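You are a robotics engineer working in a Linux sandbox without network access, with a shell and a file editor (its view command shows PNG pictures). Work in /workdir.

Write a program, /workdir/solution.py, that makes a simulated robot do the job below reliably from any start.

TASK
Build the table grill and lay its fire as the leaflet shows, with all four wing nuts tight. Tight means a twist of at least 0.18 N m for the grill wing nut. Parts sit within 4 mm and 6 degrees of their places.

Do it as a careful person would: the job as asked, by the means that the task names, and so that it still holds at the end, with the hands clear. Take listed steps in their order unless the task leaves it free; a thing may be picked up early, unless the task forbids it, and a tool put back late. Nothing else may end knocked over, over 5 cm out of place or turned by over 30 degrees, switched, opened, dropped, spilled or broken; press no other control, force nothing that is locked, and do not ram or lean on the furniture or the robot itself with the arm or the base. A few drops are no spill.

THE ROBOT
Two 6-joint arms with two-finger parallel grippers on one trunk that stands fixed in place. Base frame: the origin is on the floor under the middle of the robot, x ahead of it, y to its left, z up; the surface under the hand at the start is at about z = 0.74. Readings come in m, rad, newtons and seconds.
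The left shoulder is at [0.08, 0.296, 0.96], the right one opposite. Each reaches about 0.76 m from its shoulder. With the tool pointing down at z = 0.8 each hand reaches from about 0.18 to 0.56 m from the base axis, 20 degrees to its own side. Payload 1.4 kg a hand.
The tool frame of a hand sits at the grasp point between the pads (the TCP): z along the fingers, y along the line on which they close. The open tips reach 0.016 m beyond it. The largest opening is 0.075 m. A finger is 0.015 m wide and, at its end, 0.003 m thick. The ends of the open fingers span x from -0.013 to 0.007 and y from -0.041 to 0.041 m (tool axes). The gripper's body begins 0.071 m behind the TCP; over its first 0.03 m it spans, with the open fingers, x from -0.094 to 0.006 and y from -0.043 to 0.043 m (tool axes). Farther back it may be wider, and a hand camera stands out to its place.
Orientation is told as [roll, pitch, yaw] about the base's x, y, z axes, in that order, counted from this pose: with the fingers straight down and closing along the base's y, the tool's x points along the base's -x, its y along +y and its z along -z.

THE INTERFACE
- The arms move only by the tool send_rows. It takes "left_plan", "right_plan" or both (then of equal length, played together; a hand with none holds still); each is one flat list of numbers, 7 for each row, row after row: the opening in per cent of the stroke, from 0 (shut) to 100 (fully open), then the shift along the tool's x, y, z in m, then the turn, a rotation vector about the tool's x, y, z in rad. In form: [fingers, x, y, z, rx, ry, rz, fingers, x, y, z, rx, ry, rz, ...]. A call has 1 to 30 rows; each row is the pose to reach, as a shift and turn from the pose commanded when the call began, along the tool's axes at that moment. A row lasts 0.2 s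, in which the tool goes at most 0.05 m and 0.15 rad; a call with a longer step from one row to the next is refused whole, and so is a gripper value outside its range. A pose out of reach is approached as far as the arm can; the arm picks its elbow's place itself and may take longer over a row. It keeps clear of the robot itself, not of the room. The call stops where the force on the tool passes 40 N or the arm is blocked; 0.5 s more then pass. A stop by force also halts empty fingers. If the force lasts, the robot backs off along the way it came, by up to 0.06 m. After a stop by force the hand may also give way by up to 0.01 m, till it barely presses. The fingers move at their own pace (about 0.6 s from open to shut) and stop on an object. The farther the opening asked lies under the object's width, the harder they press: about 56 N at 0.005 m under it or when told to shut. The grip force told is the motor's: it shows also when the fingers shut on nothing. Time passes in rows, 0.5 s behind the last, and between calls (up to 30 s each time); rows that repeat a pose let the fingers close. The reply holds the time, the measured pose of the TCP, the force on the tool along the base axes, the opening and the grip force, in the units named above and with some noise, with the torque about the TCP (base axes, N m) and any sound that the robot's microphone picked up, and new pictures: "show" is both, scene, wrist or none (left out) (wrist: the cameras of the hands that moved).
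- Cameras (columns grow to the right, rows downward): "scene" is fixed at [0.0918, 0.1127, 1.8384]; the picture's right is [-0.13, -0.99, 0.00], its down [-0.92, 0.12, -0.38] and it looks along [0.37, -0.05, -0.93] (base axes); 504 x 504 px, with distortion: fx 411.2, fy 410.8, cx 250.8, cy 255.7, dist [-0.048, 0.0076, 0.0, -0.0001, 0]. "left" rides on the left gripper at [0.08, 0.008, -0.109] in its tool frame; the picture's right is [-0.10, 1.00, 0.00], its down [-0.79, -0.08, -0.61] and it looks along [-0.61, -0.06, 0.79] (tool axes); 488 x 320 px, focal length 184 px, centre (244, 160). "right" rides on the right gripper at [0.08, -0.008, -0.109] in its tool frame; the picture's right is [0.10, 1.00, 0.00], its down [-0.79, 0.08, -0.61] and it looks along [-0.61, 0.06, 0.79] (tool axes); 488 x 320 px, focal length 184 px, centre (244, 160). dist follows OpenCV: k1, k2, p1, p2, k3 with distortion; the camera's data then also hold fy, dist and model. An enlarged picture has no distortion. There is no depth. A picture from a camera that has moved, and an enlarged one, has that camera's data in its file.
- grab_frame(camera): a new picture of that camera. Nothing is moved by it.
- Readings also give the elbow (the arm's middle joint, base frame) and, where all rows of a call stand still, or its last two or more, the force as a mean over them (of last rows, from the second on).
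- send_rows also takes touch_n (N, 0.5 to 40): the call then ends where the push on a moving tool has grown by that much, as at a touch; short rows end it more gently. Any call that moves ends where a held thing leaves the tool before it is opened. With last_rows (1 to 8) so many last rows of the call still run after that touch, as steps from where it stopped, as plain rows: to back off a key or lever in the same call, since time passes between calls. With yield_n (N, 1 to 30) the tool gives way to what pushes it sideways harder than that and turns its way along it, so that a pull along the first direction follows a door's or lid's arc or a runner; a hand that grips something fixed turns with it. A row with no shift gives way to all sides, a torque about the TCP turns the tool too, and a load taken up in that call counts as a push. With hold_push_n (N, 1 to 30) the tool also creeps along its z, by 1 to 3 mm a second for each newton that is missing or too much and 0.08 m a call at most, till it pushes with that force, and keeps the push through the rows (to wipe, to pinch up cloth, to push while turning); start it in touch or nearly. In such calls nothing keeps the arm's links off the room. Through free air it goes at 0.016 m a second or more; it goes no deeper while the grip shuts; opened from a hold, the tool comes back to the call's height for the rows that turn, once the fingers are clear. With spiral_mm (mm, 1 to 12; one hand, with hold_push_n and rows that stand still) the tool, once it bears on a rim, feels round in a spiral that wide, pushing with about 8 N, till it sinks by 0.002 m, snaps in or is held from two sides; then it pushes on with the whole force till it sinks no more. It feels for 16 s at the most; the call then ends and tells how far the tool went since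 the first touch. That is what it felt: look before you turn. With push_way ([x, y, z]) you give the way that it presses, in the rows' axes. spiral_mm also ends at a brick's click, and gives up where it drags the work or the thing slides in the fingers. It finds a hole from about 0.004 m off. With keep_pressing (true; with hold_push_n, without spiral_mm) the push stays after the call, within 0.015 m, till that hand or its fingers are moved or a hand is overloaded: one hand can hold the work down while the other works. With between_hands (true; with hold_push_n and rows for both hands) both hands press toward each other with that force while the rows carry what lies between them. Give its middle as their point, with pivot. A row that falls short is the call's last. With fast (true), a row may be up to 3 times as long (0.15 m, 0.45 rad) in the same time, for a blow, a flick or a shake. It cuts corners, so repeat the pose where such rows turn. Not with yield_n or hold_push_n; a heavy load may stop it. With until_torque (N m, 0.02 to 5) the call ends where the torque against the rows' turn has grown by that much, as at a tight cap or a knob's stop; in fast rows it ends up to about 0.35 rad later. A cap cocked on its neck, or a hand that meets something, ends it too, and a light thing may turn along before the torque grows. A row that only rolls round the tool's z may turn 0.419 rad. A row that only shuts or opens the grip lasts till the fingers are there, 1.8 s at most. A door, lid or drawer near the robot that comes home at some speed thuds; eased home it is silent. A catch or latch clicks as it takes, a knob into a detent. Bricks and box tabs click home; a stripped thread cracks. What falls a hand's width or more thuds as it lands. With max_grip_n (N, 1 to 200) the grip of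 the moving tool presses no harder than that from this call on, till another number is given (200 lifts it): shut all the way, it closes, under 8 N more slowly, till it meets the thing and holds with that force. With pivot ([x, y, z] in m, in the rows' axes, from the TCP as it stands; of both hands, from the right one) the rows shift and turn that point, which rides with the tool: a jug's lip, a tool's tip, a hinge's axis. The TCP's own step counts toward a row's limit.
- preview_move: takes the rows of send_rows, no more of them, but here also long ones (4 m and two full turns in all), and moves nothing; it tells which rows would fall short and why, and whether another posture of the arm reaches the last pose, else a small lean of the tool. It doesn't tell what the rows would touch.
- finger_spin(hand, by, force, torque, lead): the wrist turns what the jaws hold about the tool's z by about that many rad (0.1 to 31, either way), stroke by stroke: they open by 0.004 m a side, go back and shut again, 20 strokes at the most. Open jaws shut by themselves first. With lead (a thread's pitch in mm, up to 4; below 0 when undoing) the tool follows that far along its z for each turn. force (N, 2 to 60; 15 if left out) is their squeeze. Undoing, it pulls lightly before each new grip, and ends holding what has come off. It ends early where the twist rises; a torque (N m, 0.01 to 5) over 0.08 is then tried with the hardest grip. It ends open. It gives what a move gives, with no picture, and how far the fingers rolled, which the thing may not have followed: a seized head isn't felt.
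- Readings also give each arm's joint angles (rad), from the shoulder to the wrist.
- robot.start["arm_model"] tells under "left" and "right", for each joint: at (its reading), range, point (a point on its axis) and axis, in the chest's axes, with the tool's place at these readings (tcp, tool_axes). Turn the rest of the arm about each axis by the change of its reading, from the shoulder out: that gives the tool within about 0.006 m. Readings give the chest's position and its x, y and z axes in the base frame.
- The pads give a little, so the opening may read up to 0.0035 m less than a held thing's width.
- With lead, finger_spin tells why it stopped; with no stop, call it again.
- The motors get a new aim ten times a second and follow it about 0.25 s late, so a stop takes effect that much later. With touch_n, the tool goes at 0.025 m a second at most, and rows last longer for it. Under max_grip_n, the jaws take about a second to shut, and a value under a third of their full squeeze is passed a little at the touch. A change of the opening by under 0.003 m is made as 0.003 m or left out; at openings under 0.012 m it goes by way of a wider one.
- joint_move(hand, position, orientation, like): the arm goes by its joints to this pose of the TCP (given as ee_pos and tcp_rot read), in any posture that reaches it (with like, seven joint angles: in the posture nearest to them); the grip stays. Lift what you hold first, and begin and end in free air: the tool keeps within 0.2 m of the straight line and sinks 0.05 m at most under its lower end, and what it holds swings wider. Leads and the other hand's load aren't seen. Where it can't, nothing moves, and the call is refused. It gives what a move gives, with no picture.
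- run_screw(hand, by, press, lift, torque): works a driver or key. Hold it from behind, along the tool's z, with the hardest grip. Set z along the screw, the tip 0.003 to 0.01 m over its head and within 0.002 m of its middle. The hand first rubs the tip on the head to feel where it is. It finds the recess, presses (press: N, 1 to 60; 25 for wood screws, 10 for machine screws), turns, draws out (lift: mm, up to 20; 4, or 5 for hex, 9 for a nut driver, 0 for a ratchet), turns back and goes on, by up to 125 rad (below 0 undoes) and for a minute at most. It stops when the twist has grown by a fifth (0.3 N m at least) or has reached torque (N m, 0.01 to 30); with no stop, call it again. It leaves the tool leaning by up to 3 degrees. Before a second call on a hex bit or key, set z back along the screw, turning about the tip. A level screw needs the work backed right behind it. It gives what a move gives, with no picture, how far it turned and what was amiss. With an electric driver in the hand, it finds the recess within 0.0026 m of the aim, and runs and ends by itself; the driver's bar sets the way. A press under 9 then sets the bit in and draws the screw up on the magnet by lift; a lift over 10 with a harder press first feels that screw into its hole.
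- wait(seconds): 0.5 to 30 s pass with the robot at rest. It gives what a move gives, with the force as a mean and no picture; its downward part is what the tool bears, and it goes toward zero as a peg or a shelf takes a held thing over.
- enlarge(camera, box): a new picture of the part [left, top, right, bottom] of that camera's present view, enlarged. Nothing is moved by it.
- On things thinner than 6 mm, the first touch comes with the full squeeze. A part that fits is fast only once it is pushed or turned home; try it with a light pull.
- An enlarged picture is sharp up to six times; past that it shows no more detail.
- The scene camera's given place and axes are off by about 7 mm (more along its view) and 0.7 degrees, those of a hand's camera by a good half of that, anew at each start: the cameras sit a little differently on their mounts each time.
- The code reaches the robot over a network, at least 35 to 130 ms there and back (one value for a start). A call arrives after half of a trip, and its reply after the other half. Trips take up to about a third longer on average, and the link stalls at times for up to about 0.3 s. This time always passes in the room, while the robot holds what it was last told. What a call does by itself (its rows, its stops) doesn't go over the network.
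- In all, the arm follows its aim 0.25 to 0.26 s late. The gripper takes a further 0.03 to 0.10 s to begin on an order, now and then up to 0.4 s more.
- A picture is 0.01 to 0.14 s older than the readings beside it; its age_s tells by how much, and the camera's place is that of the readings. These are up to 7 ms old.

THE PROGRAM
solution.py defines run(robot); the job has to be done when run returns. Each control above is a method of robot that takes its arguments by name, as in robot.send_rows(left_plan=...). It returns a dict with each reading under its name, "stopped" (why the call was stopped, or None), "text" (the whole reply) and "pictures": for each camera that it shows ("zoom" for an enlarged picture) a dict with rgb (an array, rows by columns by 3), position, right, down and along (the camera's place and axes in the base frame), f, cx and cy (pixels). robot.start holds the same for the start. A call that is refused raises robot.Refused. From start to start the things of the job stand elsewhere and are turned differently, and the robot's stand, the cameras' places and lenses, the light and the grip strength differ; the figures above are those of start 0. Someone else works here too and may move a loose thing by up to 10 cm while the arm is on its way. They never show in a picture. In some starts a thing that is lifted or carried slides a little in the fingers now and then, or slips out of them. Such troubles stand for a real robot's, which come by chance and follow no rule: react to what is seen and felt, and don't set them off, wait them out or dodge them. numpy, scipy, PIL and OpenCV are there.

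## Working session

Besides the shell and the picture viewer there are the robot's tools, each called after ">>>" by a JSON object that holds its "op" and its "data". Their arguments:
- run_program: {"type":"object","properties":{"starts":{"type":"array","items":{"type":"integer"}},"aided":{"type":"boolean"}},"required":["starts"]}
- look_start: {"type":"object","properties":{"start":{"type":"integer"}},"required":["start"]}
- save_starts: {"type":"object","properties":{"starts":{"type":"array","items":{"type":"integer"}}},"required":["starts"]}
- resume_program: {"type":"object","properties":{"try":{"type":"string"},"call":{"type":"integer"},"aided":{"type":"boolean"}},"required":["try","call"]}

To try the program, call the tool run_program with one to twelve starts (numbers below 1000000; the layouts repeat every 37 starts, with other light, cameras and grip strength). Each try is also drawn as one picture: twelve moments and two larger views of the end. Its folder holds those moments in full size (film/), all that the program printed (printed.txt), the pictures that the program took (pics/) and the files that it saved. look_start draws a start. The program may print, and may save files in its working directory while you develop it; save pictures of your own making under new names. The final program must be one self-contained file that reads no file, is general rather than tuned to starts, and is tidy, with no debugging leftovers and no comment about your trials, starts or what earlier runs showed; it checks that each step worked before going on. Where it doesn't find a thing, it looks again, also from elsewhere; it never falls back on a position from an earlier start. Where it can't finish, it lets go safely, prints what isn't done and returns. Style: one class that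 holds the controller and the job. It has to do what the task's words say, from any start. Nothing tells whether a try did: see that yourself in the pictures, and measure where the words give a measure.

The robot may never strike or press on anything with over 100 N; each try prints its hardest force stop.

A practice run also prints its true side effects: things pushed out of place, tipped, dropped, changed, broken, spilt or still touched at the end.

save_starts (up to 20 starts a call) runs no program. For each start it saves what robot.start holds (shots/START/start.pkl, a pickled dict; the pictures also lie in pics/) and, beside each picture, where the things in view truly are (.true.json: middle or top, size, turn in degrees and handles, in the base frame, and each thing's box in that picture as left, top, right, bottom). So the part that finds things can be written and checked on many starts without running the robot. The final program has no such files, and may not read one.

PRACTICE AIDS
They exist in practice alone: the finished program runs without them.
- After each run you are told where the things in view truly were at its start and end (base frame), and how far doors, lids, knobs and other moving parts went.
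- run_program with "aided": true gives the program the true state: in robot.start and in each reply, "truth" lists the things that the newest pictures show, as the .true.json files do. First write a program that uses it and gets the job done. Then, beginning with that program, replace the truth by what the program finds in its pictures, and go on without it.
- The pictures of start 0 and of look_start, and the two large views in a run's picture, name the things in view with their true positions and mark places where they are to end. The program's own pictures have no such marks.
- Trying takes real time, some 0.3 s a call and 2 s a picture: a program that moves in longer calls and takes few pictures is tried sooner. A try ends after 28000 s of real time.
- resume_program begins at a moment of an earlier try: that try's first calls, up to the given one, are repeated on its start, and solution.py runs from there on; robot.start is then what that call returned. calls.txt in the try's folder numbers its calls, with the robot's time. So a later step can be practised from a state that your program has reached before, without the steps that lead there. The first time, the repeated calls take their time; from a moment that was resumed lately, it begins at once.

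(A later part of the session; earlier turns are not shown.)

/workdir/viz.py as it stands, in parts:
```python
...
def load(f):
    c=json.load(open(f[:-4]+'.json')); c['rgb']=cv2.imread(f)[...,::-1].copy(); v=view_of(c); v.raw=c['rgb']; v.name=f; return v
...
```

```bash
cd /workdir; cat geo.py
```

```text
import numpy as np, cv2
from types import SimpleNamespace as Bag
from scipy.spatial import ConvexHull
from scipy.spatial.transform import Rotation

MM = 0.001


# ---------------------------------------------------------------- poses

def pose(position=(0, 0, 0), turn=(0, 0, 0)):
    """A 4x4 pose from a position and a rotation vector or matrix."""
    T = np.eye(4)
    turn = np.asarray(turn, float)
    T[:3, :3] = turn if turn.ndim == 2 else cv2.Rodrigues(turn)[0]
    T[:3, 3] = position
    return T


def flat(x, y, z, yaw=0.0):
    return pose((x, y, z), (0, 0, yaw))


def inv(T):
    return pose(-T[:3, :3].T @ T[:3, 3], T[:3, :3].T)


def apply(T, points):
    return np.asarray(points, float) @ T[:3, :3].T + T[:3, 3]


def rotvec(R):
    return Rotation.from_matrix(R[:3, :3]).as_rotvec()


def step(v):
    """The pose of a shift and turn given as six numbers."""
    return pose(v[:3], v[3:])


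def unstep(T):
    return np.r_[T[:3, 3], rotvec(T)]


def carry(T):
    """The 6x6 matrix that turns a small step of a frame at T into the same step of the outer frame."""
    R = T[:3, :3]
    return np.block([[R, np.cross(T[:3, 3], R.T).T], [np.zeros((3, 3)), R]])


def yaw_of(T):
    return float(np.arctan2(T[1, 0], T[0, 0]))


def wrap(angle, period=2 * np.pi):
    return (angle + period / 2) % period - period / 2


def norm(v):
    return np.linalg.norm(v, axis=-1)


# ---------------------------------------------------------------- shapes

def prism(outline, low, high, axis=2):
    """Corners (mm) of a convex outline drawn out along an axis."""
    outline = np.asarray(outline, float)
    return np.vstack([np.insert(outline, axis, end, axis=1) for end in (low, high)])


def block(x, y, z):
    """Corners of a box; a single number stands for the span from minus to plus that."""
    x, y, z = [(-s, s) if np.isscalar(s) else s for s in (x, y, z)]
    return prism([(a, b) for a in x for b in y], *z)


def ring(radius, centre=(0, 0), sides=16):
    angles = np.arange(sides) * 2 * np.pi / sides
    return np.c_[np.cos(angles), np.sin(angles)] * radius + centre


def mirrored(solids, *axes):
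    for axis in axes:
        solids = solids + [s * np.where(np.arange(3) == axis, -1, 1) for s in solids]
    return solids


def walls(half_x, half_y, thick, z, centre=(0, 0)):
    """Four walls round a rectangle with these inner half sizes."""
    sides = mirrored([block((half_x, half_x + thick), half_y + thick, z)], 0)
    sides += mirrored([block(half_x, (half_y, half_y + thick), z)], 1)
    return [s + (*centre, 0) for s in sides]


def depth_in(planes, points):
    """How deep each point lies in a union of convex solids (negative outside)."""
    return -(np.tensordot(points, planes[..., :3], (1, 2)) + planes[..., 3]).max(2).min(1)


def shape(solids, holes=(), spacing=1.5):
    """Half-spaces and points along the real edges of a union of convex solids.

    A hole is (x, y, z, radius): a circle drawn on a face that looks up.
    """
    faces, edges = [], []
    for corners in solids:
        hull = ConvexHull(corners * MM)
        faces.append(np.unique(hull.equations.round(7), axis=0))
        for i, neighbours in enumerate(hull.neighbors):
            for k, j in enumerate(neighbours):
                first, second = hull.equations[i, :3], hull.equations[j, :3]
                if i < j and first @ second < 0.9999:
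                    edges.append((*hull.points[np.delete(hull.simplices[i], k)], first, second))
    most = max(len(f) for f in faces)
    planes = np.array([f[np.arange(most) % len(f)] for f in faces])
    solid_edges = len(edges)
    for x, y, z, radius in holes:
        rim = np.insert(ring(radius, (x, y)), 2, z, axis=1) * MM
        for a, b in zip(rim, np.roll(rim, 1, 0)):
            inward = np.array([x, y, z]) * MM - (a + b) / 2
            edges.append((a, b, (0, 0, 1), inward / norm(inward)))
    start, end, first, second = np.array(edges).transpose(1, 0, 2)
    length = norm(end - start)
    count = np.maximum(1, (length / (spacing * MM)).round()).astype(int)
    edge = np.repeat(np.arange(len(edges)), count)
    along = np.concatenate([(np.arange(n) + 0.5) / n for n in count])
    points = start[edge] + along[:, None] * (end - start)[edge]
    tangent, first, second = ((end - start) / length[:, None])[edge], first[edge], second[edge]
    # Where solids adjoin, an edge that has matter on half or all of its round is a seam.
    side = np.cross(tangent, first)
    filled = sum(depth_in(planes, points + 0.0002 * (np.cos(a) * first + np.sin(a) * side)) > 0
                 for a in (np.arange(8) + 0.5) * np.pi / 4)
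    soft = (first * second).sum(1) > 0.8
    alone = depth_in(planes, points + 0.0002 * (first + second)) < 0
    keep = (edge >= solid_edges) | (alone & (soft | (filled != 4)))
    corners = np.vstack(solids) * MM
    return Bag(planes=planes, points=points[keep], tangent=tangent[keep], first=first[keep],
               second=second[keep], soft=soft[keep], span=(length / count)[edge][keep],
               low=corners.min(0), high=corners.max(0), corners=corners)


def hidden(body, eye, points, margin=-0.00015):
    """Which points the body, grown by the margin, hides from the eye (all in its frame)."""
    rays = (points - eye).astype(np.float32)
    with np.errstate(divide="ignore", invalid="ignore"):
        ends = np.sort([(body.low - 0.004 - eye) / rays, (body.high + 0.004 - eye) / rays], axis=0)
        near = np.flatnonzero(ends[0].max(1) < np.minimum(ends[1].min(1), 1))
        rate = np.tensordot(body.planes[..., :3].astype(np.float32), rays[near], (2, 1))
        meet = (margin - body.planes[..., 3] - body.planes[..., :3] @ eye)[..., None].astype(np.float32) / rate
    enter = np.where(rate < 0, meet, 0).max(1)
    leave = np.where(rate >= 0, meet, 1).min(1)
    result = np.zeros(len(points), bool)
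    result[near] = (enter < np.minimum(leave, 1)).any(0)
    return result


# ---------------------------------------------------------------- pictures

PIXEL_MIDDLE = 0.5
PITCH = 0.5


def view_of(picture):
    """A picture with its lens and its told pose."""
    axes = Rotation.from_matrix(np.c_[picture["right"], picture["down"], picture["along"]]).as_matrix()
    return Bag(rgb=cv2.GaussianBlur(picture["rgb"].astype(np.float32), (0, 0), 0.7), f=picture["f"],
               told=pose(picture["position"], axes), size=np.array(picture["rgb"].shape[1::-1]),
               centre=np.array([picture["cx"], picture["cy"]]) - PIXEL_MIDDLE)


def halved(view):
    rgb = cv2.pyrDown(view.rgb)
    return Bag(rgb=rgb, f=view.f / 2, told=view.told, size=np.array(rgb.shape[1::-1]), centre=view.centre / 2)


def project(view, points):
    """Pixels of points given in the camera's frame."""
    return view.centre + view.f * points[..., :2] / np.maximum(points[..., 2:], 1e-4)


def visible_edges(view, body, T, screens=(), gap=4.0):
    """Edge points of a body at T (camera frame) that show, about gap pixels apart.

    Screens are (body, pose, margin) of other things that may stand in front.
    """
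    eye = inv(T)[:3, 3]
    towards = eye - body.points
    front = [(towards * n).sum(1) > 0 for n in (body.first, body.second)]
    points = apply(T, body.points)
    pixels = project(view, points)
    run = project(view, points + body.tangent @ T[:3, :3].T * body.span[:, None]) - pixels
    keep = np.where(body.soft, front[0] != front[1], front[0] | front[1]) & (points[:, 2] > 0.02)
    keep &= ((pixels > 3) & (pixels < view.size - 4)).all(1)
    index = np.flatnonzero(keep)
    index = index[np.diff(np.cumsum(norm(run[index])) // gap, prepend=-1) > 0]
    index = index[~hidden(body, eye, body.points[index])]
    for other, place, margin in screens:
        back = inv(place)
        index = index[~hidden(other, back[:3, 3], apply(back, points[index]), margin)]
    return index


def edge_profiles(view, points, tangent, T, reach):
    """Edge strength across each edge point, and the pixels it moves for a step of T."""
    seen = apply(T, points)
    pixels = project(view, seen)
    along = project(view, seen + 1e-4 * tangent @ T[:3, :3].T) - pixels
    along /= norm(along)[:, None] + 1e-12
    across = along[:, ::-1] * (-1, 1)
    half = int(reach / PITCH) + 1
    offsets = np.arange(-half, half + 1) * PITCH
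    colour = 0
    for shift in (-1.5, 0, 1.5):
        at = ((pixels + shift * along)[:, None] + offsets[:, None] * across[:, None]).astype(np.float32)
        colour = colour + cv2.remap(view.rgb, at, None, cv2.INTER_CUBIC, borderMode=cv2.BORDER_REPLICATE) / 3
    slope = (colour[:, 2:] - colour[:, :-2]) / (2 * PITCH)
    colour = cv2.blur(colour, (9, 1))[:, 1:-1] + 10
    level = norm(colour)
    shade = (slope * colour).sum(2) / level
    tint = np.maximum((slope ** 2).sum(2) - shade ** 2, 0)
    strength = np.sqrt(shade ** 2 + 9 * tint) / (cv2.dilate(level, np.ones((1, 13))) + 20)
    push = np.c_[across, -(across * seen[:, :2]).sum(1) / seen[:, 2]] * view.f / seen[:, 2:] @ T[:3, :3]
    return strength, np.c_[push, np.cross(points, push)]


FAINT=[0.035]
def peaks_of(strength):
    """Offsets (pixels) and merits (0 to 1) of the edges along each profile."""
    before, here, after = strength[:, :-2], strength[:, 1:-1], strength[:, 2:]
    bend = np.minimum(before + after - 2 * here, -1e-9)
    offset = (np.arange(here.shape[1]) - here.shape[1] // 2 + np.clip((before - after) / (2 * bend), -1, 1)) * PITCH
    return offset, np.where((here >= before) & (here > after), here ** 2 / (here ** 2 + FAINT[0] ** 2), 0)


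def settle(peaks, slope, spread, guess, widths):
    """Refine a step so that edge points lie on edges; spread scales the step, in which 1 is likely."""
    offset, merit = peaks
    rows, slope = np.arange(len(slope)), slope @ spread
    for width in widths:
        miss = offset - (slope @ guess)[:, None]
        fit = merit * np.exp(-0.5 * (miss / width) ** 2)
        best = fit.argmax(1)
        weight = fit[rows, best] * 0.15
        information = slope.T @ (slope * weight[:, None]) + np.eye(len(guess))
        guess = np.linalg.solve(information, slope.T @ (weight * offset[rows, best]))
    return guess, fit[rows, best], information


def align(view, items, T, spread, screens=(), search=True, gap=4.0):
    """Move T (a frame in the camera's) till the edges of the items in it match the picture.

    Items are (body, pose in the frame); spread (6 x n) maps unit normal numbers to likely steps of T.
    """
    start, total, result = T, np.zeros(spread.shape[1]), None
    levels = [view]
    for stage in range(3):
        points, tangent = [], []
        for i, (body, place) in enumerate(items):
            others = [(b, T @ p, -0.00015) for j, (b, p) in enumerate(items) if j != i] + list(screens)
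            index = visible_edges(view, body, T @ place, others, gap)
            points.append(apply(place, body.points[index]))
            tangent.append(body.tangent[index] @ place[:3, :3].T)
        points, tangent = np.vstack(points), np.vstack(tangent)
        if len(points) < 8:
            return Bag(T=start, score=0.0, count=0, information=np.eye(spread.shape[1]), moved=total * 0, points=points, fit=np.zeros(len(points)))
        if stage == 0 and search:
            total = coarse_step(view, points, tangent, T, spread)
        else:
            strength, slope = edge_profiles(view, points, tangent, T, 7)
            offset, merit = peaks_of(strength)
            offset = offset + (slope @ spread @ total)[:, None]
            widths = (1.2, 1, 0.8, 0.8, 0.8) if stage == 2 else (2.5, 2, 1.5, 1.5, 1.2, 1.2)
            total, fit, information = settle((offset, merit), slope, spread, total, widths)
        T = start @ step(spread @ total)
    return Bag(T=T, score=float(fit.mean()), count=len(fit), information=information, moved=total, points=points, fit=fit)


def coarse_step(view, points, tangent, T, spread):
    """Search the three ways in which the likely steps move the picture most."""
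    pick = np.linspace(0, len(points) - 1, min(len(points), 260)).astype(int)
    points, tangent = points[pick], tangent[pick]
    slope = edge_profiles(view, points, tangent, T, 1)[1] @ spread
    _, sizes, ways = np.linalg.svd(slope / np.sqrt(len(slope)), full_matrices=False)
    while np.prod(np.maximum(sizes[:3], 1)) > 300:
        view, sizes = halved(view), sizes / 2
    reach = min(4.5 * norm(sizes) + 4, 120)
    strength, slope = edge_profiles(view, points, tangent, T, reach)
    peaks = peaks_of(strength)
    merit = cv2.GaussianBlur(cv2.dilate(peaks[1].astype(np.float32), np.ones((1, 5))), (0, 0), 2, sigmaY=1e-3)
    axes = [np.linspace(-3, 3, 2 * int(2.5 * s) + 1) if s > 0.4 else [0.0] for s in sizes[:3]]
    grid = np.stack(np.meshgrid(*axes, indexing="ij"), -1).reshape(-1, len(axes))
    grid = (grid[norm(grid) <= 3.3] @ ways[:3]).astype(np.float32)
    scores = np.zeros(len(grid), np.float32)
    for row, move in zip(merit, (slope @ spread / PITCH).astype(np.float32)):
        scores += row.take((grid @ move + len(row) / 2).astype(np.int32), mode="clip")
    scores = scores / len(merit) - 0.004 * norm(grid) ** 2
    best = (-np.inf, None)
    for _ in range(8):
        guess = grid[scores.argmax()]
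        scores[norm((grid - guess) @ ways.T * sizes) < 2.5] = -1
        guess, fit, _ = settle(peaks, slope, spread, guess, (3, 2.5, 2, 2, 1.5, 1.5, 1.2, 1.2))
        best = max(best, (fit.mean() - 0.004 * guess @ guess, guess), key=lambda pair: pair[0])
    return best[1]
```

```bash
cd /workdir; cat parts.py; cat kin.py; cat dev2.py
```

```text
from geo import *
P0=dict(
plate=dict(t=3.9,sx=100,sy=55,si=8.6,sw=2.7,sh=21.9,rx=76.8,ry=41.8,rw=2.4,rh=8.1),
pan=dict(x=75,y=40,h=16,w=1.5,r=5),
leg=dict(a=8,h=62,r=3,H=90),
bowl=dict(ix=82,iy=47,w=3,h=45,ft=3,fx=115,fy=68,f0=85,hr=4,sx=45,si=10.5,sw=3,sd=4,so=3,sz=20,lw=8,lt=3),
handle=dict(x=11,y=70,h=14,hr=3.8,hy=55),
grate=dict(x=80,y=45.5,t=5,fw=4,fe=4,bp=11,bw=3.4,f1=17.2,f2=34.8,f3=69.5,ft=1.25,fy0=12,fy1=28.4,h=15),
rack=dict(y=49.5,r=1.5,z=6.3,bx=80,by=44,bw=1.6,bh=4.6,p=9.8,hx=68.4,hy=22,hr=2.5,hz=34.3),
shield=dict(x=70,t=1.5,h=78,b=24,tx=45,tw=10,c=14,cz=16),
nut=dict(r=8,h=10,hr=3.3,w0=5,w1=17,wt=2,wh=18,wz=8,w2=9,wb=1,w3=17),
stand=dict(x=17.5,y=88,h=24),stand2=dict(x=17.5,y=65,h=24),log=dict(r=16,y=25),lighter=dict(r=9,h=30,c=1,cz=2.4),
)
def arc(cx,cy,r,a0,a1,n): return [(cx+r*np.cos(a),cy+r*np.sin(a)) for a in np.linspace(a0,a1,n)]
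def build(name,p=None,spacing=1.5):
    p=Bag(**(p or P0.get(name,{}))); holes=[]
    if name=='plate':
        S=[block(120,75,(0,p.t))]+walls(p.rx,p.ry,p.rw,(p.t,p.rh))+mirrored(walls(p.si,p.si,p.sw,(p.t,p.sh),(p.sx,p.sy)),0,1)
    if name=='pan':
        o=[(p.x,0)]+arc(p.x-p.r,p.y-p.r,p.r,0,np.pi/2,4)+[(0,p.y)]
        i=[(p.x-p.w,0)]+arc(p.x-p.r,p.y-p.r,p.r-p.w,0,np.pi/2,4)+[(0,p.y-p.w)]
        S=mirrored([prism([o[k],o[k+1],i[k],i[k+1]],0,p.h) for k in range(5)],0,1)+[block(p.x-p.w,p.y-p.w,(0,2))]
    if name=='leg': S=[block(p.a,p.a,(0,p.h)),np.r_[prism(ring(p.r),p.h,p.H-1),prism(ring(p.r-1),p.H-1,p.H)]]
    if name=='bowl':
        S=walls(p.ix,p.iy,p.w,(0,p.h))+mirrored([block((p.f0,p.fx),p.fy,(p.h-p.ft,p.h))],0)
        y=p.iy+p.w
        S+=mirrored([block((p.sx-p.si-p.sw,p.sx-p.si),(y,y+p.sd),(p.sz,p.h)),block((p.sx+p.si,p.sx+p.si+p.sw),(y,y+p.sd),(p.sz,p.h)),block((p.sx-p.si-p.sw,p.sx+p.si+p.sw),(y+p.sd,y+p.sd+p.so),(p.sz,p.h))],0)
        S+=mirrored([block(p.ix,(p.iy-p.lw,p.iy),(0,p.lt))],1)
        holes=[(a*100,b*55,p.h,p.hr) for a in(1,-1) for b in(1,-1)]
    if name=='handle': S=[block(p.x,p.y,(0,p.h))]; holes=[(0,b*p.hy,p.h,p.hr) for b in(1,-1)]
    if name=='grate':
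        S=mirrored([block((p.x-p.fe,p.x),p.y,(0,p.t))],0)+mirrored([block(p.x-p.fe,(p.y-p.fw,p.y),(0,p.t))],1)+[block(p.x-p.fe,(k*p.bp-p.bw,k*p.bp+p.bw),(0,p.t)) for k in np.arange(-3,4)]
        S+=mirrored([block((f-p.ft,f+p.ft),(p.fy0,p.fy1),(p.t,p.h)) for f in(p.f1,p.f2,p.f3)],0,1)
    if name=='log': S=[prism(ring(p.r,(0,p.r*.866),6),-p.y,p.y,1)]
    if name=='lighter': S=[np.r_[prism(ring(p.r,sides=24),p.cz,p.h-p.cz),prism(ring(p.r-p.c,sides=24),0,p.h)]]
    if name=='rack':
        S=[prism(ring(p.r,(k*p.p,p.z),12),-p.y,p.y,1) for k in range(-8,9)]+mirrored([block(p.bx,(p.by-p.bw,p.by+p.bw),(0,p.bh))],1)
        S+=mirrored([prism(ring(p.hr,(p.hx,p.hz),12),-p.hy+3,p.hy-3,1)]+mirrored([prism(ring(p.hr,(p.hx,p.hy),12),p.z,p.hz-3)],1),0)
    if name=='shield':
        S=[prism([(s*a,b) for s in(1,-1) for a,b in[(p.x,p.b),(p.x,p.h-p.cz),(p.x-p.c,p.h)]],-p.t,p.t,1)]+mirrored([block((p.tx-p.tw,p.tx+p.tw),p.t,(0,p.b))],0)
    if name=='nut':
        S=[prism(ring(p.r),0,p.h)]+mirrored([prism([(p.w0,p.wb),(p.r,p.wb),(p.w1,p.wz),(p.w3,p.wh),(p.w2,p.wh),(p.w0,p.h)],-p.wt,p.wt,1)],0); holes=[(0,0,p.h,p.hr)]
    if name[:5]=='stand': S=[block(p.x,p.y,(0,p.h))]
    return shape(S,holes,spacing)
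from geo import *
JO=[0,1,3,4,5,6]
R0=np.diag([-1.,1,-1])
def arm_of(start,h):
    m=start['arm_model'][h]
    C=pose(start['chest position'],Rotation.from_matrix(np.array(start['chest axes']).T).as_matrix())
    ax=np.array(m['axis'])[JO]; ax/=norm(ax)[:,None]
    return Bag(at=np.array(m['at'])[JO],point=apply(C,np.array(m['point'])[JO]),axis=ax@C[:3,:3].T,range=np.array(m['range'])[JO],
      tool=C@pose(m['tcp'],Rotation.from_matrix(np.array(m['tool_axes']).T).as_matrix()))
def fk(a,q,jac=False):
    T=np.eye(4); P=[];A=[]
    for p,w,d in zip(a.point,a.axis,q-a.at):
        P.append(apply(T,p)); A.append(T[:3,:3]@w)
        R=cv2.Rodrigues(w*d)[0]; T=T@pose(p-R@p,R)
    T=T@a.tool
    if not jac: return T
    A=np.array(A); return T,np.r_[np.cross(A,T[:3,3]-np.array(P)).T,A.T]
def ik(a,T,q):
    for i in range(20):
        S,J=fk(a,q,True); e=np.r_[T[:3,3]-S[:3,3],rotvec(T[:3,:3]@S[:3,:3].T)]
        if norm(e)<1e-7: break
        q=q+np.clip(np.linalg.solve(J.T@J+1e-7*np.eye(6),J.T@e),-.4,.4)
    return q
def read(r,h): return pose(r[h+'_ee_pos'],Rotation.from_euler('xyz',r[h+'_tcp_rot']).as_matrix()@R0)
from kin import *
import pickle,time
np.set_printoptions(precision=4,suppress=True,linewidth=170)
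def tool(p,yaw=0,tilt=0,az=0):
    # tilt: fingers lean toward azimuth az
    return pose(p,cv2.Rodrigues(np.array([np.sin(az),-np.cos(az),0.])*tilt)[0]@cv2.Rodrigues(np.array([0,0,float(yaw)]))[0]@R0)
class Dev:
    def __init__(s,robot,limit=900):
        import signal
        def boom(*a): raise TimeoutError('watchdog')
        signal.signal(signal.SIGALRM,boom); signal.alarm(limit)
        s.r=robot; s.st=robot.start; s.log=[('start',{},s.strip(robot.start))]
        s.A={h:arm_of(robot.start,h) for h in('left','right')}
        s.g={h:100 for h in s.A}; s.aim={h:s.q(h) for h in s.A}
    def strip(s,d):
        d=dict(d); d['pictures']={k:{a:b for a,b in v.items() if a!='rgb'} for k,v in d.get('pictures',{}).items()}; return d
    def call(s,name,**k):
        t=time.time(); r=getattr(s.r,name)(**k)
        if 'left_ee_pos' in r: s.st=r
        x=s.strip(r); x['wall']=time.time()-t; s.log.append((name,k,x)); return r
    def q(s,h): return np.array(s.st[h+'_joint angles'])[JO]
    def solve(s,h,T,m=0.05):
        a=s.A[h]; b=a.point[0]; w=apply(T,[-0.044,0,-0.24])-b
        q=ik(a,T,np.array([np.arctan2(w[1],w[0])*a.axis[0,2],.6,1.2,1.,1.57,0]))
        q[5]=wrap(q[5])
        ok=norm(unstep(inv(fk(a,q))@T))<1e-4 and (q>a.range[:,0]+m).all() and (q<a.range[:,1]-m).all() and q[2]>0.38
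        return q if ok else None
    def jgo(s,h,q,g=None,hold=0,speed=0.045,**k):
        if g is not None: s.g[h]=g
        a=s.A[h]; q0=s.aim[h]
        for n in range(1,200):
            Ts=[fk(a,q0+(q-q0)*i/n) for i in range(n+1)]
            d=[unstep(inv(x)@y) for x,y in zip(Ts,Ts[1:])]
            if max(norm(x[:3]) for x in d)<speed and max(norm(x[3:]) for x in d)<0.13: break
        Ts+=[Ts[-1]]*hold
        for i in range(0,len(Ts)-1,18):
            rows=[[s.g[h],*unstep(inv(Ts[i])@T)] for T in Ts[i+1:i+19]]
            r=s.call('send_rows',**{h+'_plan':[float(v) for v in np.ravel(rows)]},**k)
            if r['stopped'] or 'out of reach' in r['text']: print('STOP',r['stopped'],[l for l in r['text'].split('\n') if 'reach' in l])
        s.aim[h]=q; s.log[-1][2]['aim']=q
        return r
    def jmove(s,h,q):
        T=fk(s.A[h],q)
        r=s.call('joint_move',hand=h,position=T[:3,3].tolist(),orientation=Rotation.from_matrix(T[:3,:3]@R0).as_euler('xyz').tolist())
        s.aim[h]=q; s.log[-1][2]['aim']=q; return r
    def zoom(s,cam,box): return s.call('enlarge',camera=cam,box=[int(round(v)) for v in box])['pictures']['zoom']
    def grab(s,cam): return s.call('grab_frame',camera=cam)['pictures'][cam]
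    def save(s): pickle.dump(s.log,open('log.pkl','wb'))
CAM={'left':pose((.08,.008,-.108),(-.4955,-.547,1.601)),'right':pose((.08,-.008,-.110),(-.5336,-.4825,1.415))}
def box_at(px,half):
    hw,hh=half,half*320/488
    u=np.clip(px[0],hw,488-hw); v=np.clip(px[1],hh,320-hh)
    return [u-hw,v-hh,u+hw,v+hh]
def pix(T,h,P):
    p=apply(inv(T@CAM[h]),P); return np.array([244,160])+183.6*p[...,:2]/p[...,2:]
```

```bash
cd /workdir; cat viz.py parfit.py t9.py t12.py t13.py solution.py mont.py; cat t6.py
```

```text
from geo import *
import json,glob,pickle
np.set_printoptions(precision=4,suppress=True,linewidth=170)
def load(f):
    c=json.load(open(f[:-4]+'.json')); c['rgb']=cv2.imread(f)[...,::-1].copy(); v=view_of(c); v.raw=c['rgb']; v.name=f; return v
def draw(v,sets,sc=2,gamma=0.7,crop=False,size=None):
    raw=getattr(v,'raw',v.rgb)
    im=(255*(np.clip(raw,0,255)/255.)**gamma).astype(np.uint8)[...,::-1]
    pxs=[project(v,P) for P,_ in sets]; o=np.zeros(2)
    if crop and sum(map(len,pxs)):
        a=np.vstack(pxs); lo=np.maximum(a.min(0)-15,0).astype(int); hi=(a.max(0)+15).astype(int); im=im[lo[1]:hi[1],lo[0]:hi[0]]; o=lo
    if size: sc=min(size[0]/im.shape[1],size[1]/im.shape[0])
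    im=cv2.resize(im,None,fx=sc,fy=sc,interpolation=cv2.INTER_CUBIC)
    for px,(P,w) in zip(pxs,sets):
        for k,p in enumerate(px):
            col=w if isinstance(w,tuple) else ((0,255,0) if w[k]>0.3 else (255,0,255))
            cv2.circle(im,tuple((((p-o+0.5)*sc-0.5)*16).round().astype(int).tolist()),10,col,-1,cv2.LINE_AA,4)
    return im
def sheet(ims,cols,out,labels=None):
    h=max(i.shape[0] for i in ims); w=max(i.shape[1] for i in ims)
    M=np.zeros(((len(ims)+cols-1)//cols*h,cols*w,3),np.uint8)
    for k,i in enumerate(ims):
        r,c=divmod(k,cols); M[r*h:r*h+i.shape[0],c*w:c*w+i.shape[1]]=i
        if labels: cv2.putText(M,labels[k],(c*w+3,r*h+13),0,0.45,(0,255,255),1)
    cv2.imwrite(out,M)
from viz import *; from parts import *
from scipy.spatial import cKDTree
GRIP=shape([block((-94,6),43,(-110,-71))]+mirrored([np.array([[-13,37.5,16],[-5,37.5,16],[-9,41,16],[-40,37.5,-71],[6,37.5,-71],[-40,60,-71],[6,60,-71]],float)],1))
def parfit(name,obs,free,p=None,iters=6,sig=1.5,widths=(2.5,2,1.5,1.2,1,1),builder=None,pix=False):
    """obs: Bag(v,T,spread,screens). Refines params and poses."""
    p=dict(p or P0[name]); B=builder or build
    for it in range(iters):
        w=widths[min(it,len(widths)-1)]
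        b=B(name,p); D=[]
        for k in free:
            c=B(name,{**p,k:p[k]+0.01})
            j=cKDTree(np.c_[c.points,abs(c.tangent)*.001]).query(np.c_[b.points,abs(b.tangent)*.001])[1]
            d=(c.points[j]-b.points)/0.01; d[norm(d)>0.02]=0; D.append(d)
        D=np.array(D); n=len(free)+2; H=np.eye(n)/sig**2; g=np.zeros(n); keep=[]; sc=[]
        if not pix: H[-1,-1]=H[-2,-2]=1e12
        for o in obs:
            i=visible_edges(o.v,b,o.T,o.screens,2.5)
            if len(i)<10: keep.append(None); continue
            st,J=edge_profiles(o.v,b.points[i],b.tangent[i],o.T,7)
            off,mer=peaks_of(st); fit=mer*np.exp(-.5*(off/w)**2); k=fit.argmax(1); r=np.arange(len(i)); W=fit[r,k]*.15; e=off[r,k]; sc.append(fit[r,k].mean()); o.score=sc[-1]; o.fit=fit[r,k]; o.pts=b.points[i]
            seen=apply(o.T,b.points[i]); ac=(J[:,:3]@o.T[:3,:3].T)[:,:2]*seen[:,2:]/o.v.f
            Jp=np.c_[(D[:,i]*J[None,:,:3]).sum(2).T,ac]; Jx=J@o.spread
            A=Jx.T@(Jx*W[:,None])+np.eye(Jx.shape[1]); Bm=Jx.T@(Jp*W[:,None]); a=Jx.T@(W*e)
            H+=Jp.T@(Jp*W[:,None])-Bm.T@np.linalg.solve(A,Bm); g+=Jp.T@(W*e)-Bm.T@np.linalg.solve(A,a); keep.append((A,Bm,a))
        x=np.linalg.solve(H,g)
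        for k,d in zip(free,x): p[k]=round(float(p[k]+d),3)
        for o,kp in zip(obs,keep):
            if kp is not None: o.T=o.T@step(o.spread@np.linalg.solve(kp[0],kp[2]-kp[1]@x))
            o.v.centre=o.v.centre+x[-2:]
    print(name,round(np.mean(sc),3),' '.join(f'{k}={p[k]:.2f}' for k in free),x[-2:] if pix else '')
    return p
from viz import *; from kin import *
from scipy.spatial import cKDTree
F0=dict(f0=6.8,b0=-3.8,u0=2.6,z1=-10.5,f1=7.2,b1=-24.5,u1=7.4,f2=8,b2=-51,u2=20.5,i2=1.5,ub1=7.4,ub2=20,c=0.7)
def finger(p,s,spacing=1.0):
    p=Bag(**p)
    def sec(z,f,b,i,u,ub): return [(f,i,z),(f,u,z),(b,i,z),(b,ub,z)]
    A=sec(16,p.f0-p.c,p.b0+p.c,0,p.u0-.3,p.u0-.3)+sec(14.5,p.f0,p.b0-.6,0,p.u0,p.u0); B=sec(p.z1,p.f1,p.b1,0,p.u1,p.ub1); C=sec(-45,p.f2,p.b2,p.i2,p.u2,p.ub2)
    b=shape([np.array(A+B)*(1,s,1),np.array(B+C)*(1,s,1)],spacing=spacing)
    k=(b.points[:,2]>-0.036)&((abs(b.tangent[:,2])>.3)|(b.points[:,2]>.0155))
    for n in 'points tangent first second soft span'.split(): setattr(b,n,getattr(b,n)[k])
    b.soft[:]=True
    return b
groups={}; FAINT[0]=.14
for D in ['runs/006_start%d/'%s for s in(0,2,4,5)]+['runs/008_start0/']:
    L=pickle.load(open(D+'log.pkl','rb')); fs=sorted(glob.glob(D+'pics/*zoom.png')); k=0; st=L[0][2]
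    for n,a,r in L:
        if 'left_ee_pos' in r: st=r
        if n!='enlarge': continue
        v=load(fs[k]); h=a['camera']; side='008' in D and k<12; hh='right' if side else h
        key=(D,k//2) if side else (D,h); k+=1
        if st[hh+'_grip_width']<.005 or (side and key[1] in(2,3)): continue
        g=groups.setdefault(key,Bag(T=inv(v.told)@read(st,hh),views=[],side=side)); g.T0=g.T.copy()
        g.views.append((v,st[hh+'_grip_width']))
p=dict(F0); free=list(F0)
def items(B,w): return [(B[0],flat(0,w/2,0)),(B[1],flat(0,-w/2,0))]
B=[finger(p,1),finger(p,-1)]
for g in groups.values():
    g.sp=np.diag([.008]*3+[.04]*3) if g.side else np.diag([.003]*3+[.005]*3)
    for v,w in (g.views[:2] if g.side else g.views[:1]*2): g.T=align(v,items(B,w),g.T,g.sp*(1,1,1,.3,.3,.3),gap=3).T
    print(np.round([w for v,w in g.views],4))
for it,wd in enumerate([4,4,3,3,2.5,2,1.5,1.5,1.2,1.2,1,1]):
    B=[finger(p,1),finger(p,-1)]; Dd=[]
    for b,s in zip(B,(1,-1)):
        D=[]
        for k in free:
            c=finger({**p,k:p[k]+.01},s); j=cKDTree(np.c_[c.points,abs(c.tangent)*.001]).query(np.c_[b.points,abs(b.tangent)*.001])[1]
            d=(c.points[j]-b.points)/.01; d[norm(d)>.02]=0; D.append(d)
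        Dd.append(np.array(D))
    n=len(free); H=np.eye(n)/1.5**2; gr=np.zeros(n); sc=[]
    for g in groups.values():
        A=np.eye(6); Bm=np.zeros((6,n)); a=-np.linalg.solve(g.sp,unstep(inv(g.T0)@g.T)); g.draw=[]
        for v,w in g.views:
            I=items(B,w); dr=[]
            for m,((b,P),D) in enumerate(zip(I,Dd)):
                i=visible_edges(v,b,g.T@P,[(I[1-m][0],g.T@I[1-m][1],.0003)],3)
                if len(i)<4: continue
                pts=apply(P,b.points[i]); s,J=edge_profiles(v,pts,b.tangent[i],g.T,10)
                off,mer=peaks_of(s); fit=mer*np.exp(-.5*(off/wd)**2); k=fit.argmax(1); r=np.arange(len(i)); W=fit[r,k]*.15; e=off[r,k]; sc.append(fit[r,k].mean())
                Jp=(D[:,i]*J[None,:,:3]).sum(2).T; Jx=J@g.sp
                A+=Jx.T@(Jx*W[:,None]); Bm+=Jx.T@(Jp*W[:,None]); a+=Jx.T@(W*e); H+=Jp.T@(Jp*W[:,None]); gr+=Jp.T@(W*e); dr.append((apply(g.T,pts),fit[r,k]))
            g.draw.append((v,dr))
        H-=Bm.T@np.linalg.solve(A,Bm); gr-=Bm.T@np.linalg.solve(A,a); g.k=(A,Bm,a)
    x=np.linalg.solve(H,gr)
    for k,d in zip(free,x): p[k]=round(float(p[k]+d),3)
    for g in groups.values(): g.T=g.T@step(g.sp@np.linalg.solve(g.k[0],g.k[2]-g.k[1]@x))
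    print(np.mean(sc).round(3),end=' ')
print(p)
for k,g in groups.items(): print(k,(unstep(inv(g.T0)@g.T)*1000).round(1))
G=list(groups.values())
sheet([draw(*d,sc=1.1) for d in [G[0].draw[0],G[1].draw[2],G[3].draw[3],G[8].draw[0],G[8].draw[1],G[9].draw[1],G[10].draw[1],G[11].draw[1],G[5].draw[1]]],3,'v/a.png')
from viz import *
def stitch(tiles):
    f=max(t['f'] for t in tiles)
    boxes=np.array([(np.array([[0,0],t['rgb'].shape[1::-1]])-[t['cx'],t['cy']])*f/t['f'] for t in tiles])
    lo=boxes[:,0].min(0); size=(boxes[:,1].max(0)-lo).astype(int); rgb=np.zeros((size[1],size[0],3),np.uint8)
    for t,b in zip(tiles,boxes):
        s=f/t['f']; M=np.c_[np.eye(2)*s,b[0]-lo+(s-1)/2]
        cv2.warpAffine(t['rgb'],M,tuple(size.tolist()),rgb,cv2.INTER_LINEAR,cv2.BORDER_TRANSPARENT)
    return {**tiles[0],'rgb':rgb,'f':f,'cx':-lo[0],'cy':-lo[1]}
def layer(view,C,z,lo,hi,cell):
    K=np.array([[view.f,0,view.centre[0]],[0,view.f,view.centre[1]],[0,0,1]])
    H=K@inv(C)[:3]@np.array([[0,cell,lo[0]],[cell,0,lo[1]],[0,0,z],[0,0,1]])
    n=((np.array(hi)-lo)/cell).astype(int)
    return cv2.warpPerspective(view.rgb,H,(int(n[1]),int(n[0])),flags=cv2.INTER_LINEAR|cv2.WARP_INVERSE_MAP)
if __name__=='__main__':
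  ims=[]
  for s in (0,1,3,4,5,6,8,9,11):
    o=pickle.load(open(f'runs/011_start{s}/survey.pkl','rb')); v=view_of(stitch(o[0][1]))
    ims.append(layer(v,v.told,.745,(.1,-.7),(.85,.75),.0016)[::-1,::-1,::-1].astype(np.uint8))
  o=pickle.load(open(f'runs/011_start5/survey.pkl','rb')); v=view_of(stitch(o[3][1])); ims.append(layer(v,v.told,.745,(.1,-.7),(.85,.75),.0016)[::-1,::-1,::-1].astype(np.uint8))
  sheet(ims[1:3]+ims[3:7]+ims[7:8]+ims[9:],2,'v/a.png')
from t12 import *; from parts import *
NM={'plate':'plate','pan':'pan','leg':'leg','bowl':'bowl','handle':'handle','grate':'grate','log':'log','firelighter':'lighter','rack':'rack'}
B={n:build(n) for n in P0}
def tint(rgb):
    L=np.log(rgb+4); return np.stack([L[...,0]-L[...,1],L[...,1]-L[...,2],L[...,1]],-1)
for s in (0,1,3,4,5,6,8,9,11):
    o=pickle.load(open(f'runs/011_start{s}/survey.pkl','rb')); v=view_of(stitch(o[0][1])); tr=json.load(open(f'shots/{s}/pics/000_scene.true.json'))['things']
    R=layer(v,v.told,.745,(.25,-.5),(.7,.6),.002); t=tint(R[R.sum(2)>0]); w=np.median(t,0); red=t[np.abs(t-w)[:,:2].max(1)<.2]-w
    S=f'{s} wood {w.round(2)} sd {red.std(0).round(2)} '; res={}
    for t in tr:
        n=NM.get(t['name'].split()[-1])
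        if n in(None,'leg','rack'): continue
        W=flat(*t['centre'][:2],.74,np.radians(t['yaw'])); T=inv(v.told)@W
        T=align(v,[(B[n],np.eye(4))],T,np.diag([.007,.007,.001,.002,.002,.02])).T
        P={'plate':[(x,y,4) for x in(-60,0,60) for y in(-55,-20,20,55)],'pan':[(x,y,2) for x in(-40,0,40) for y in(-15,15)],'bowl':[(x,y,45) for x in(-100,100) for y in(-30,0,30)],'handle':[(0,y,14) for y in(-40,-20,0,20,40)],'grate':[(x,y,5) for x in(-50,0,50) for y in(-33,0,33)],'log':[(0,y,28) for y in(-15,0,15)],'lighter':[(x,0,30) for x in(-3,0,3)]}[n]
        px=project(v,apply(T,np.array(P)*MM)).round().astype(int); res.setdefault(n,[]).extend(tint(v.rgb[px[:,1],px[:,0]])-w)
    t=tint(R)-w; k=np.argsort(-(t[...,1]*(R.sum(2)>60)).ravel())[:80]; res['nut']=t.reshape(-1,3)[k]
    print(S,' '.join(n[:5]+'(%.2f %.2f %.1f)'%tuple(np.median(r,0)) for n,r in res.items()))
import sys; sys.path.insert(0,'/workdir')
from dev2 import *
def pano(d,cam,box,zoom):
    size=np.array((504,504) if cam=='scene' else (488,320)); tile=size/zoom; lo,hi=np.array(box[:2]),np.array(box[2:])
    n=np.maximum(np.ceil((hi-lo-6)/(tile-6)),1).astype(int); P=[]
    for u in np.linspace(lo[0],hi[0]-tile[0],n[0]):
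        for v in np.linspace(lo[1],hi[1]-tile[1],n[1]): P.append(d.zoom(cam,[u,v,u+tile[0],v+tile[1]]))
    return P
def run(robot):
    d=Dev(robot,400); out=[]
    try:
        for h,sg in(('left',1),('right',-1)): d.jgo(h,d.solve(h,tool((0.06,0.58*sg,0.98),1.57*sg)))
        out.append(('scene',pano(d,'scene',[0,0,504,504],2.9),d.st))
        for h,sg in(('left',1),('right',-1)):
            for p,yaw,tilt,az in (((.30,.42,.99),.1,.0,0),((.40,.40,.99),.1,.3,.1),((.33,.12,.99),-.1,.15,-.3)):
                d.jgo(h,d.solve(h,tool(np.multiply(p,(1,sg,1)),yaw*sg,tilt,az*sg),0.0)); out.append((h,pano(d,h,[50,0,438,133],2.4),d.st))
            d.jgo(h,d.solve(h,tool((0.06,0.58*sg,0.98),1.57*sg)))
        pickle.dump(out,open('survey.pkl','wb'))
    finally: d.save()
if __name__=='__main__':
    class R: start=pickle.load(open('shots/0/start.pkl','rb'))
    d=Dev(R)
    for p,yaw,tilt,az in (((.30,.42,.99),.1,.0,0),((.40,.40,.99),.1,.3,.1),((.33,.12,.99),-.1,.15,-.3),((0.06,0.58,0.98),1.57,0,0)): print(d.solve('left',tool(p,yaw,tilt,az),0))
import sys, cv2, numpy as np
# usage: mont.py out cols scale files...
out, cols, sc = sys.argv[1], int(sys.argv[2]), float(sys.argv[3])
ims=[cv2.imread(f) for f in sys.argv[4:]]
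names=sys.argv[4:]
ims=[cv2.resize(i,None,fx=sc,fy=sc,interpolation=cv2.INTER_CUBIC if sc>1 else cv2.INTER_AREA) for i in ims]
h=max(i.shape[0] for i in ims); w=max(i.shape[1] for i in ims)
rows=(len(ims)+cols-1)//cols
M=np.zeros((rows*h,cols*w,3),np.uint8)
for k,i in enumerate(ims):
    r,c=divmod(k,cols); M[r*h:r*h+i.shape[0],c*w:c*w+i.shape[1]]=i
    cv2.putText(M,names[k].split('/')[-1][:-4],(c*w+3,r*h+12),0,0.4,(0,255,255),1)
cv2.imwrite(out,M)
from viz import *; from kin import *
def frames(a,q):
    T=np.eye(4); F=[T]
    for p,w,d in zip(a.point,a.axis,q-a.at):
        R=cv2.Rodrigues(w*d)[0]; T=T@pose(p-R@p,R); F.append(T)
    return F
def feats(a,o,kinds):
    T,J=fk(a,o.q,True); X=[];S=[];N=[]
    F=frames(a,o.q)
    def rigid(R,p): # step in axes R about point p -> twist at tcp
        return carry(pose(p-T[:3,3],R))
    if 'off' in kinds: X.append(J); S+=[.03]*6
    if 'mount' in kinds: X.append(rigid(T[:3,:3],T[:3,3])); S+=[.005]*3+[.04]*3
    if 'base' in kinds: X.append(rigid(np.eye(3),a.point[0])); S+=[.003]*3+[.01]*3
    if 'grav' in kinds:
        P=[apply(F[j],a.point[j]) for j in range(6)]
        ms=[(1.2,(P[1]+P[2])/2,1),(1.0,(P[2]+P[3])/2,2),(.4,P[4],3),(.35,P[5],4),(.7,apply(T,[-.03,0,-.09]),5)]
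        tau=np.array([sum(m*9.8*np.cross(c-P[j],[0,0,-1])@J[3:,j] for m,c,k in ms if k>=j) for j in range(6)])
        o.tau=tau
        X.append(J*tau); S+=[.005,.005,.005,.02,.02,.02]
    if 'sgn' in kinds: X.append(J*np.tanh(o.tau/.05)); S+=[.005]*6
    if 'lin' in kinds: X.append(J*(o.q-[.5,.7,1,1.1,1.57,0])); S+=[.01]*6
    if 'harm' in kinds: X.append(J*np.sin(o.q)); X.append(J*np.cos(o.q)); S+=[.02]*12
    if 'harm2' in kinds: X.append(J*np.sin(2*o.q)); X.append(J*np.cos(2*o.q)); S+=[.01]*12
    if 'dir' in kinds: X.append(J*np.tanh(o.dq/.005)); S+=[.005]*6
    if 'links' in kinds:
        for j in range(1,6): X.append(rigid(F[j][:3,:3],apply(F[j],a.point[j]))); S+=[.002]*3+[.01]*3
    return np.hstack(X)*S,np.array(S)
sig=np.array([.0005]*3+[.002]*3)
for kinds in ['off mount base','off mount base grav','off mount base dir','off mount base grav dir','off mount base grav sgn dir','off mount base grav dir lin','off mount base grav dir harm','off mount base grav dir harm harm2','off mount base grav dir links']:
  res=[]
  for s in (0,2,4,5):
    st,out=pickle.load(open(f'cal{s}.pkl','rb'))
    for h in('right','left'):
        a=arm_of(st,h); O=[o for o in out if o.h==h]
        X=np.array([feats(a,o,kinds.split())[0] for o in O])/sig[:,None]; S=feats(a,O[0],kinds.split())[1]
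        Y=[]
        for o in O:
            E=o.C@inv(o.told)@o.tool; Y.append(np.r_[E[:3,3]-o.tool[:3,3],rotvec(E@inv(o.tool))])
        Y=np.array(Y)/sig; r=[]
        for i in range(len(O)+1):
            m=np.arange(len(O))!=i; x=X[m].reshape(-1,X.shape[2]); w=np.linalg.solve(x.T@x+np.eye(x.shape[1]),x.T@Y[m].ravel())
            if i<len(O): r.append((Y[i]-X[i]@w)*sig*1000)
        res.append(np.sqrt(np.mean(np.square(r),0)))
        if kinds=='off mount base grav dir': print(s,h[0],res[-1].round(1),(w*S*1000).round(0).astype(int).tolist())
  print(kinds,np.mean(res,0).round(2))
```

View /workdir/start0/pics/000_scene.png

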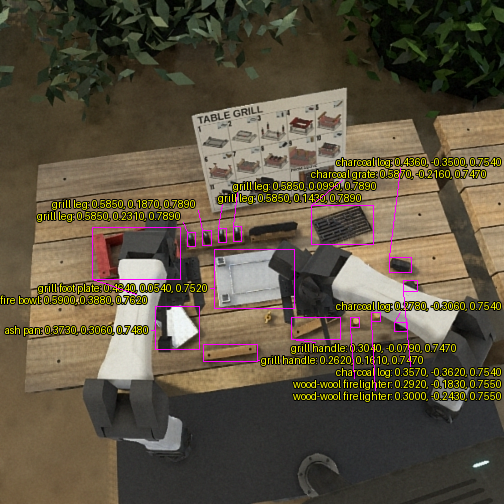

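```bash
cd /workdir; ls shots/0 shots/0/pics; python3 -c "
import json,glob
for f in sorted(glob.glob('shots/0/**/*scene*.true.json',recursive=True)):
    d=json.load(open(f)); print(f); print(json.dumps(d)[:3500])
"; ls v | head -80; ls pics
```

```text
shots/0:
pics
start.pkl

shots/0/pics:
000_left.json
000_left.png
000_left.true.json
000_right.json
000_right.png
000_right.true.json
000_scene.json
000_scene.png
000_scene.true.json
shots/0/pics/000_scene.true.json
{"time_s": 0.0, "things": [{"name": "grill foot plate", "centre": [0.464, 0.054, 0.752], "size": [0.24, 0.15, 0.024], "yaw": 90.0, "tilt": 0, "foot_top_z": [0.74, 0.764], "box": [214, 249, 294, 308]}, {"name": "ash pan", "centre": [0.373, 0.306, 0.748], "size": [0.15, 0.08, 0.016], "yaw": -151.0, "tilt": 0, "foot_top_z": [0.74, 0.756], "box": [155, 306, 199, 349]}, {"name": "grill leg", "centre": [0.585, 0.231, 0.789], "size": [0.016, 0.016, 0.09], "yaw": -90.0, "tilt": 0, "foot_top_z": [0.744, 0.834], "box": [187, 232, 195, 246]}, {"name": "grill leg", "centre": [0.585, 0.187, 0.789], "size": [0.016, 0.016, 0.09], "yaw": -90.0, "tilt": 0, "foot_top_z": [0.744, 0.834], "box": [202, 230, 211, 245]}, {"name": "grill leg", "centre": [0.585, 0.143, 0.789], "size": [0.016, 0.016, 0.09], "yaw": -90.0, "tilt": 0, "foot_top_z": [0.744, 0.834], "box": [218, 228, 226, 242]}, {"name": "grill leg", "centre": [0.585, 0.099, 0.789], "size": [0.016, 0.016, 0.09], "yaw": -90.0, "tilt": 0, "foot_top_z": [0.744, 0.834], "box": [233, 226, 241, 241]}, {"name": "fire bowl", "centre": [0.59, 0.388, 0.762], "size": [0.23, 0.136, 0.045], "yaw": 98.0, "tilt": 0, "foot_top_z": [0.74, 0.785], "box": [92, 227, 180, 279]}, {"name": "grill handle", "centre": [0.304, -0.079, 0.747], "size": [0.022, 0.14, 0.014], "yaw": 16.0, "tilt": 0, "foot_top_z":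 [0.74, 0.754], "box": [291, 317, 340, 339]}, {"name": "grill handle", "centre": [0.262, 0.161, 0.747], "size": [0.022, 0.14, 0.014], "yaw": 0.0, "tilt": 0, "foot_top_z": [0.74, 0.754], "box": [203, 344, 257, 361]}, {"name": "charcoal grate", "centre": [0.587, -0.216, 0.747], "size": [0.16, 0.091, 0.015], "yaw": -79.0, "tilt": 0, "foot_top_z": [0.74, 0.755], "box": [311, 205, 373, 244]}, {"name": "charcoal log", "centre": [0.278, -0.306, 0.754], "size": [0.032, 0.05, 0.028], "yaw": -96.0, "tilt": 0, "foot_top_z": [0.74, 0.768], "box": [394, 322, 407, 331]}, {"name": "charcoal log", "centre": [0.357, -0.362, 0.754], "size": [0.032, 0.05, 0.028], "yaw": 96.0, "tilt": 0, "foot_top_z": [0.74, 0.768], "box": [403, 280, 417, 291]}, {"name": "charcoal log", "centre": [0.436, -0.35, 0.754], "size": [0.032, 0.05, 0.028], "yaw": 157.0, "tilt": 0, "foot_top_z": [0.74, 0.768], "box": [389, 257, 411, 272]}, {"name": "wood-wool firelighter", "centre": [0.292, -0.183, 0.755], "size": [0.018, 0.018, 0.03], "yaw": 140.0, "tilt": 0, "foot_top_z": [0.74, 0.77], "box": [350, 317, 359, 327]}, {"name": "wood-wool firelighter", "centre": [0.3, -0.243, 0.755], "size": [0.018, 0.018, 0.03], "yaw": -170.0, "tilt": 0, "foot_top_z": [0.74, 0.77], "box": [371, 312, 380, 321]}, {"name": "cooking rack", "centre": [0.423, -0.176, 0.759], "size": [0.16, 0.099, 0.037], "yaw": -103.0, "tilt": 0, "foot_top_z": [0.74, 0.777]}]}
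a.png
b.png
c.png
```

```bash
cd /workdir; timeout 100 python3 t12.py; ls runs/007_start0/pics | head -40; cat runs/011_start0/calls.txt | head -8
```

```text
000_left.json
000_left.png
000_right.json
000_right.png
000_scene.json
000_scene.png
006_left.json
006_left.png
007_zoom.json
007_zoom.png
013_left.json
013_left.png
014_zoom.json
014_zoom.png
019_left.json
019_left.png
020_zoom.json
020_zoom.png
025_left.json
025_left.png
026_zoom.json
026_zoom.png
032_left.json
032_left.png
033_zoom.json
033_zoom.png
038_left.json
038_left.png
039_zoom.json
039_zoom.png
044_left.json
044_left.png
045_zoom.json
045_zoom.png
051_left.json
051_left.png
052_zoom.json
052_zoom.png
058_left.json
058_left.png
1 3.2 s send_rows
2 7.4 s send_rows
3 8.3 s send_rows
4 8.4 s enlarge
5 8.4 s enlarge
6 8.5 s enlarge
7 8.5 s enlarge
8 8.6 s enlarge
```

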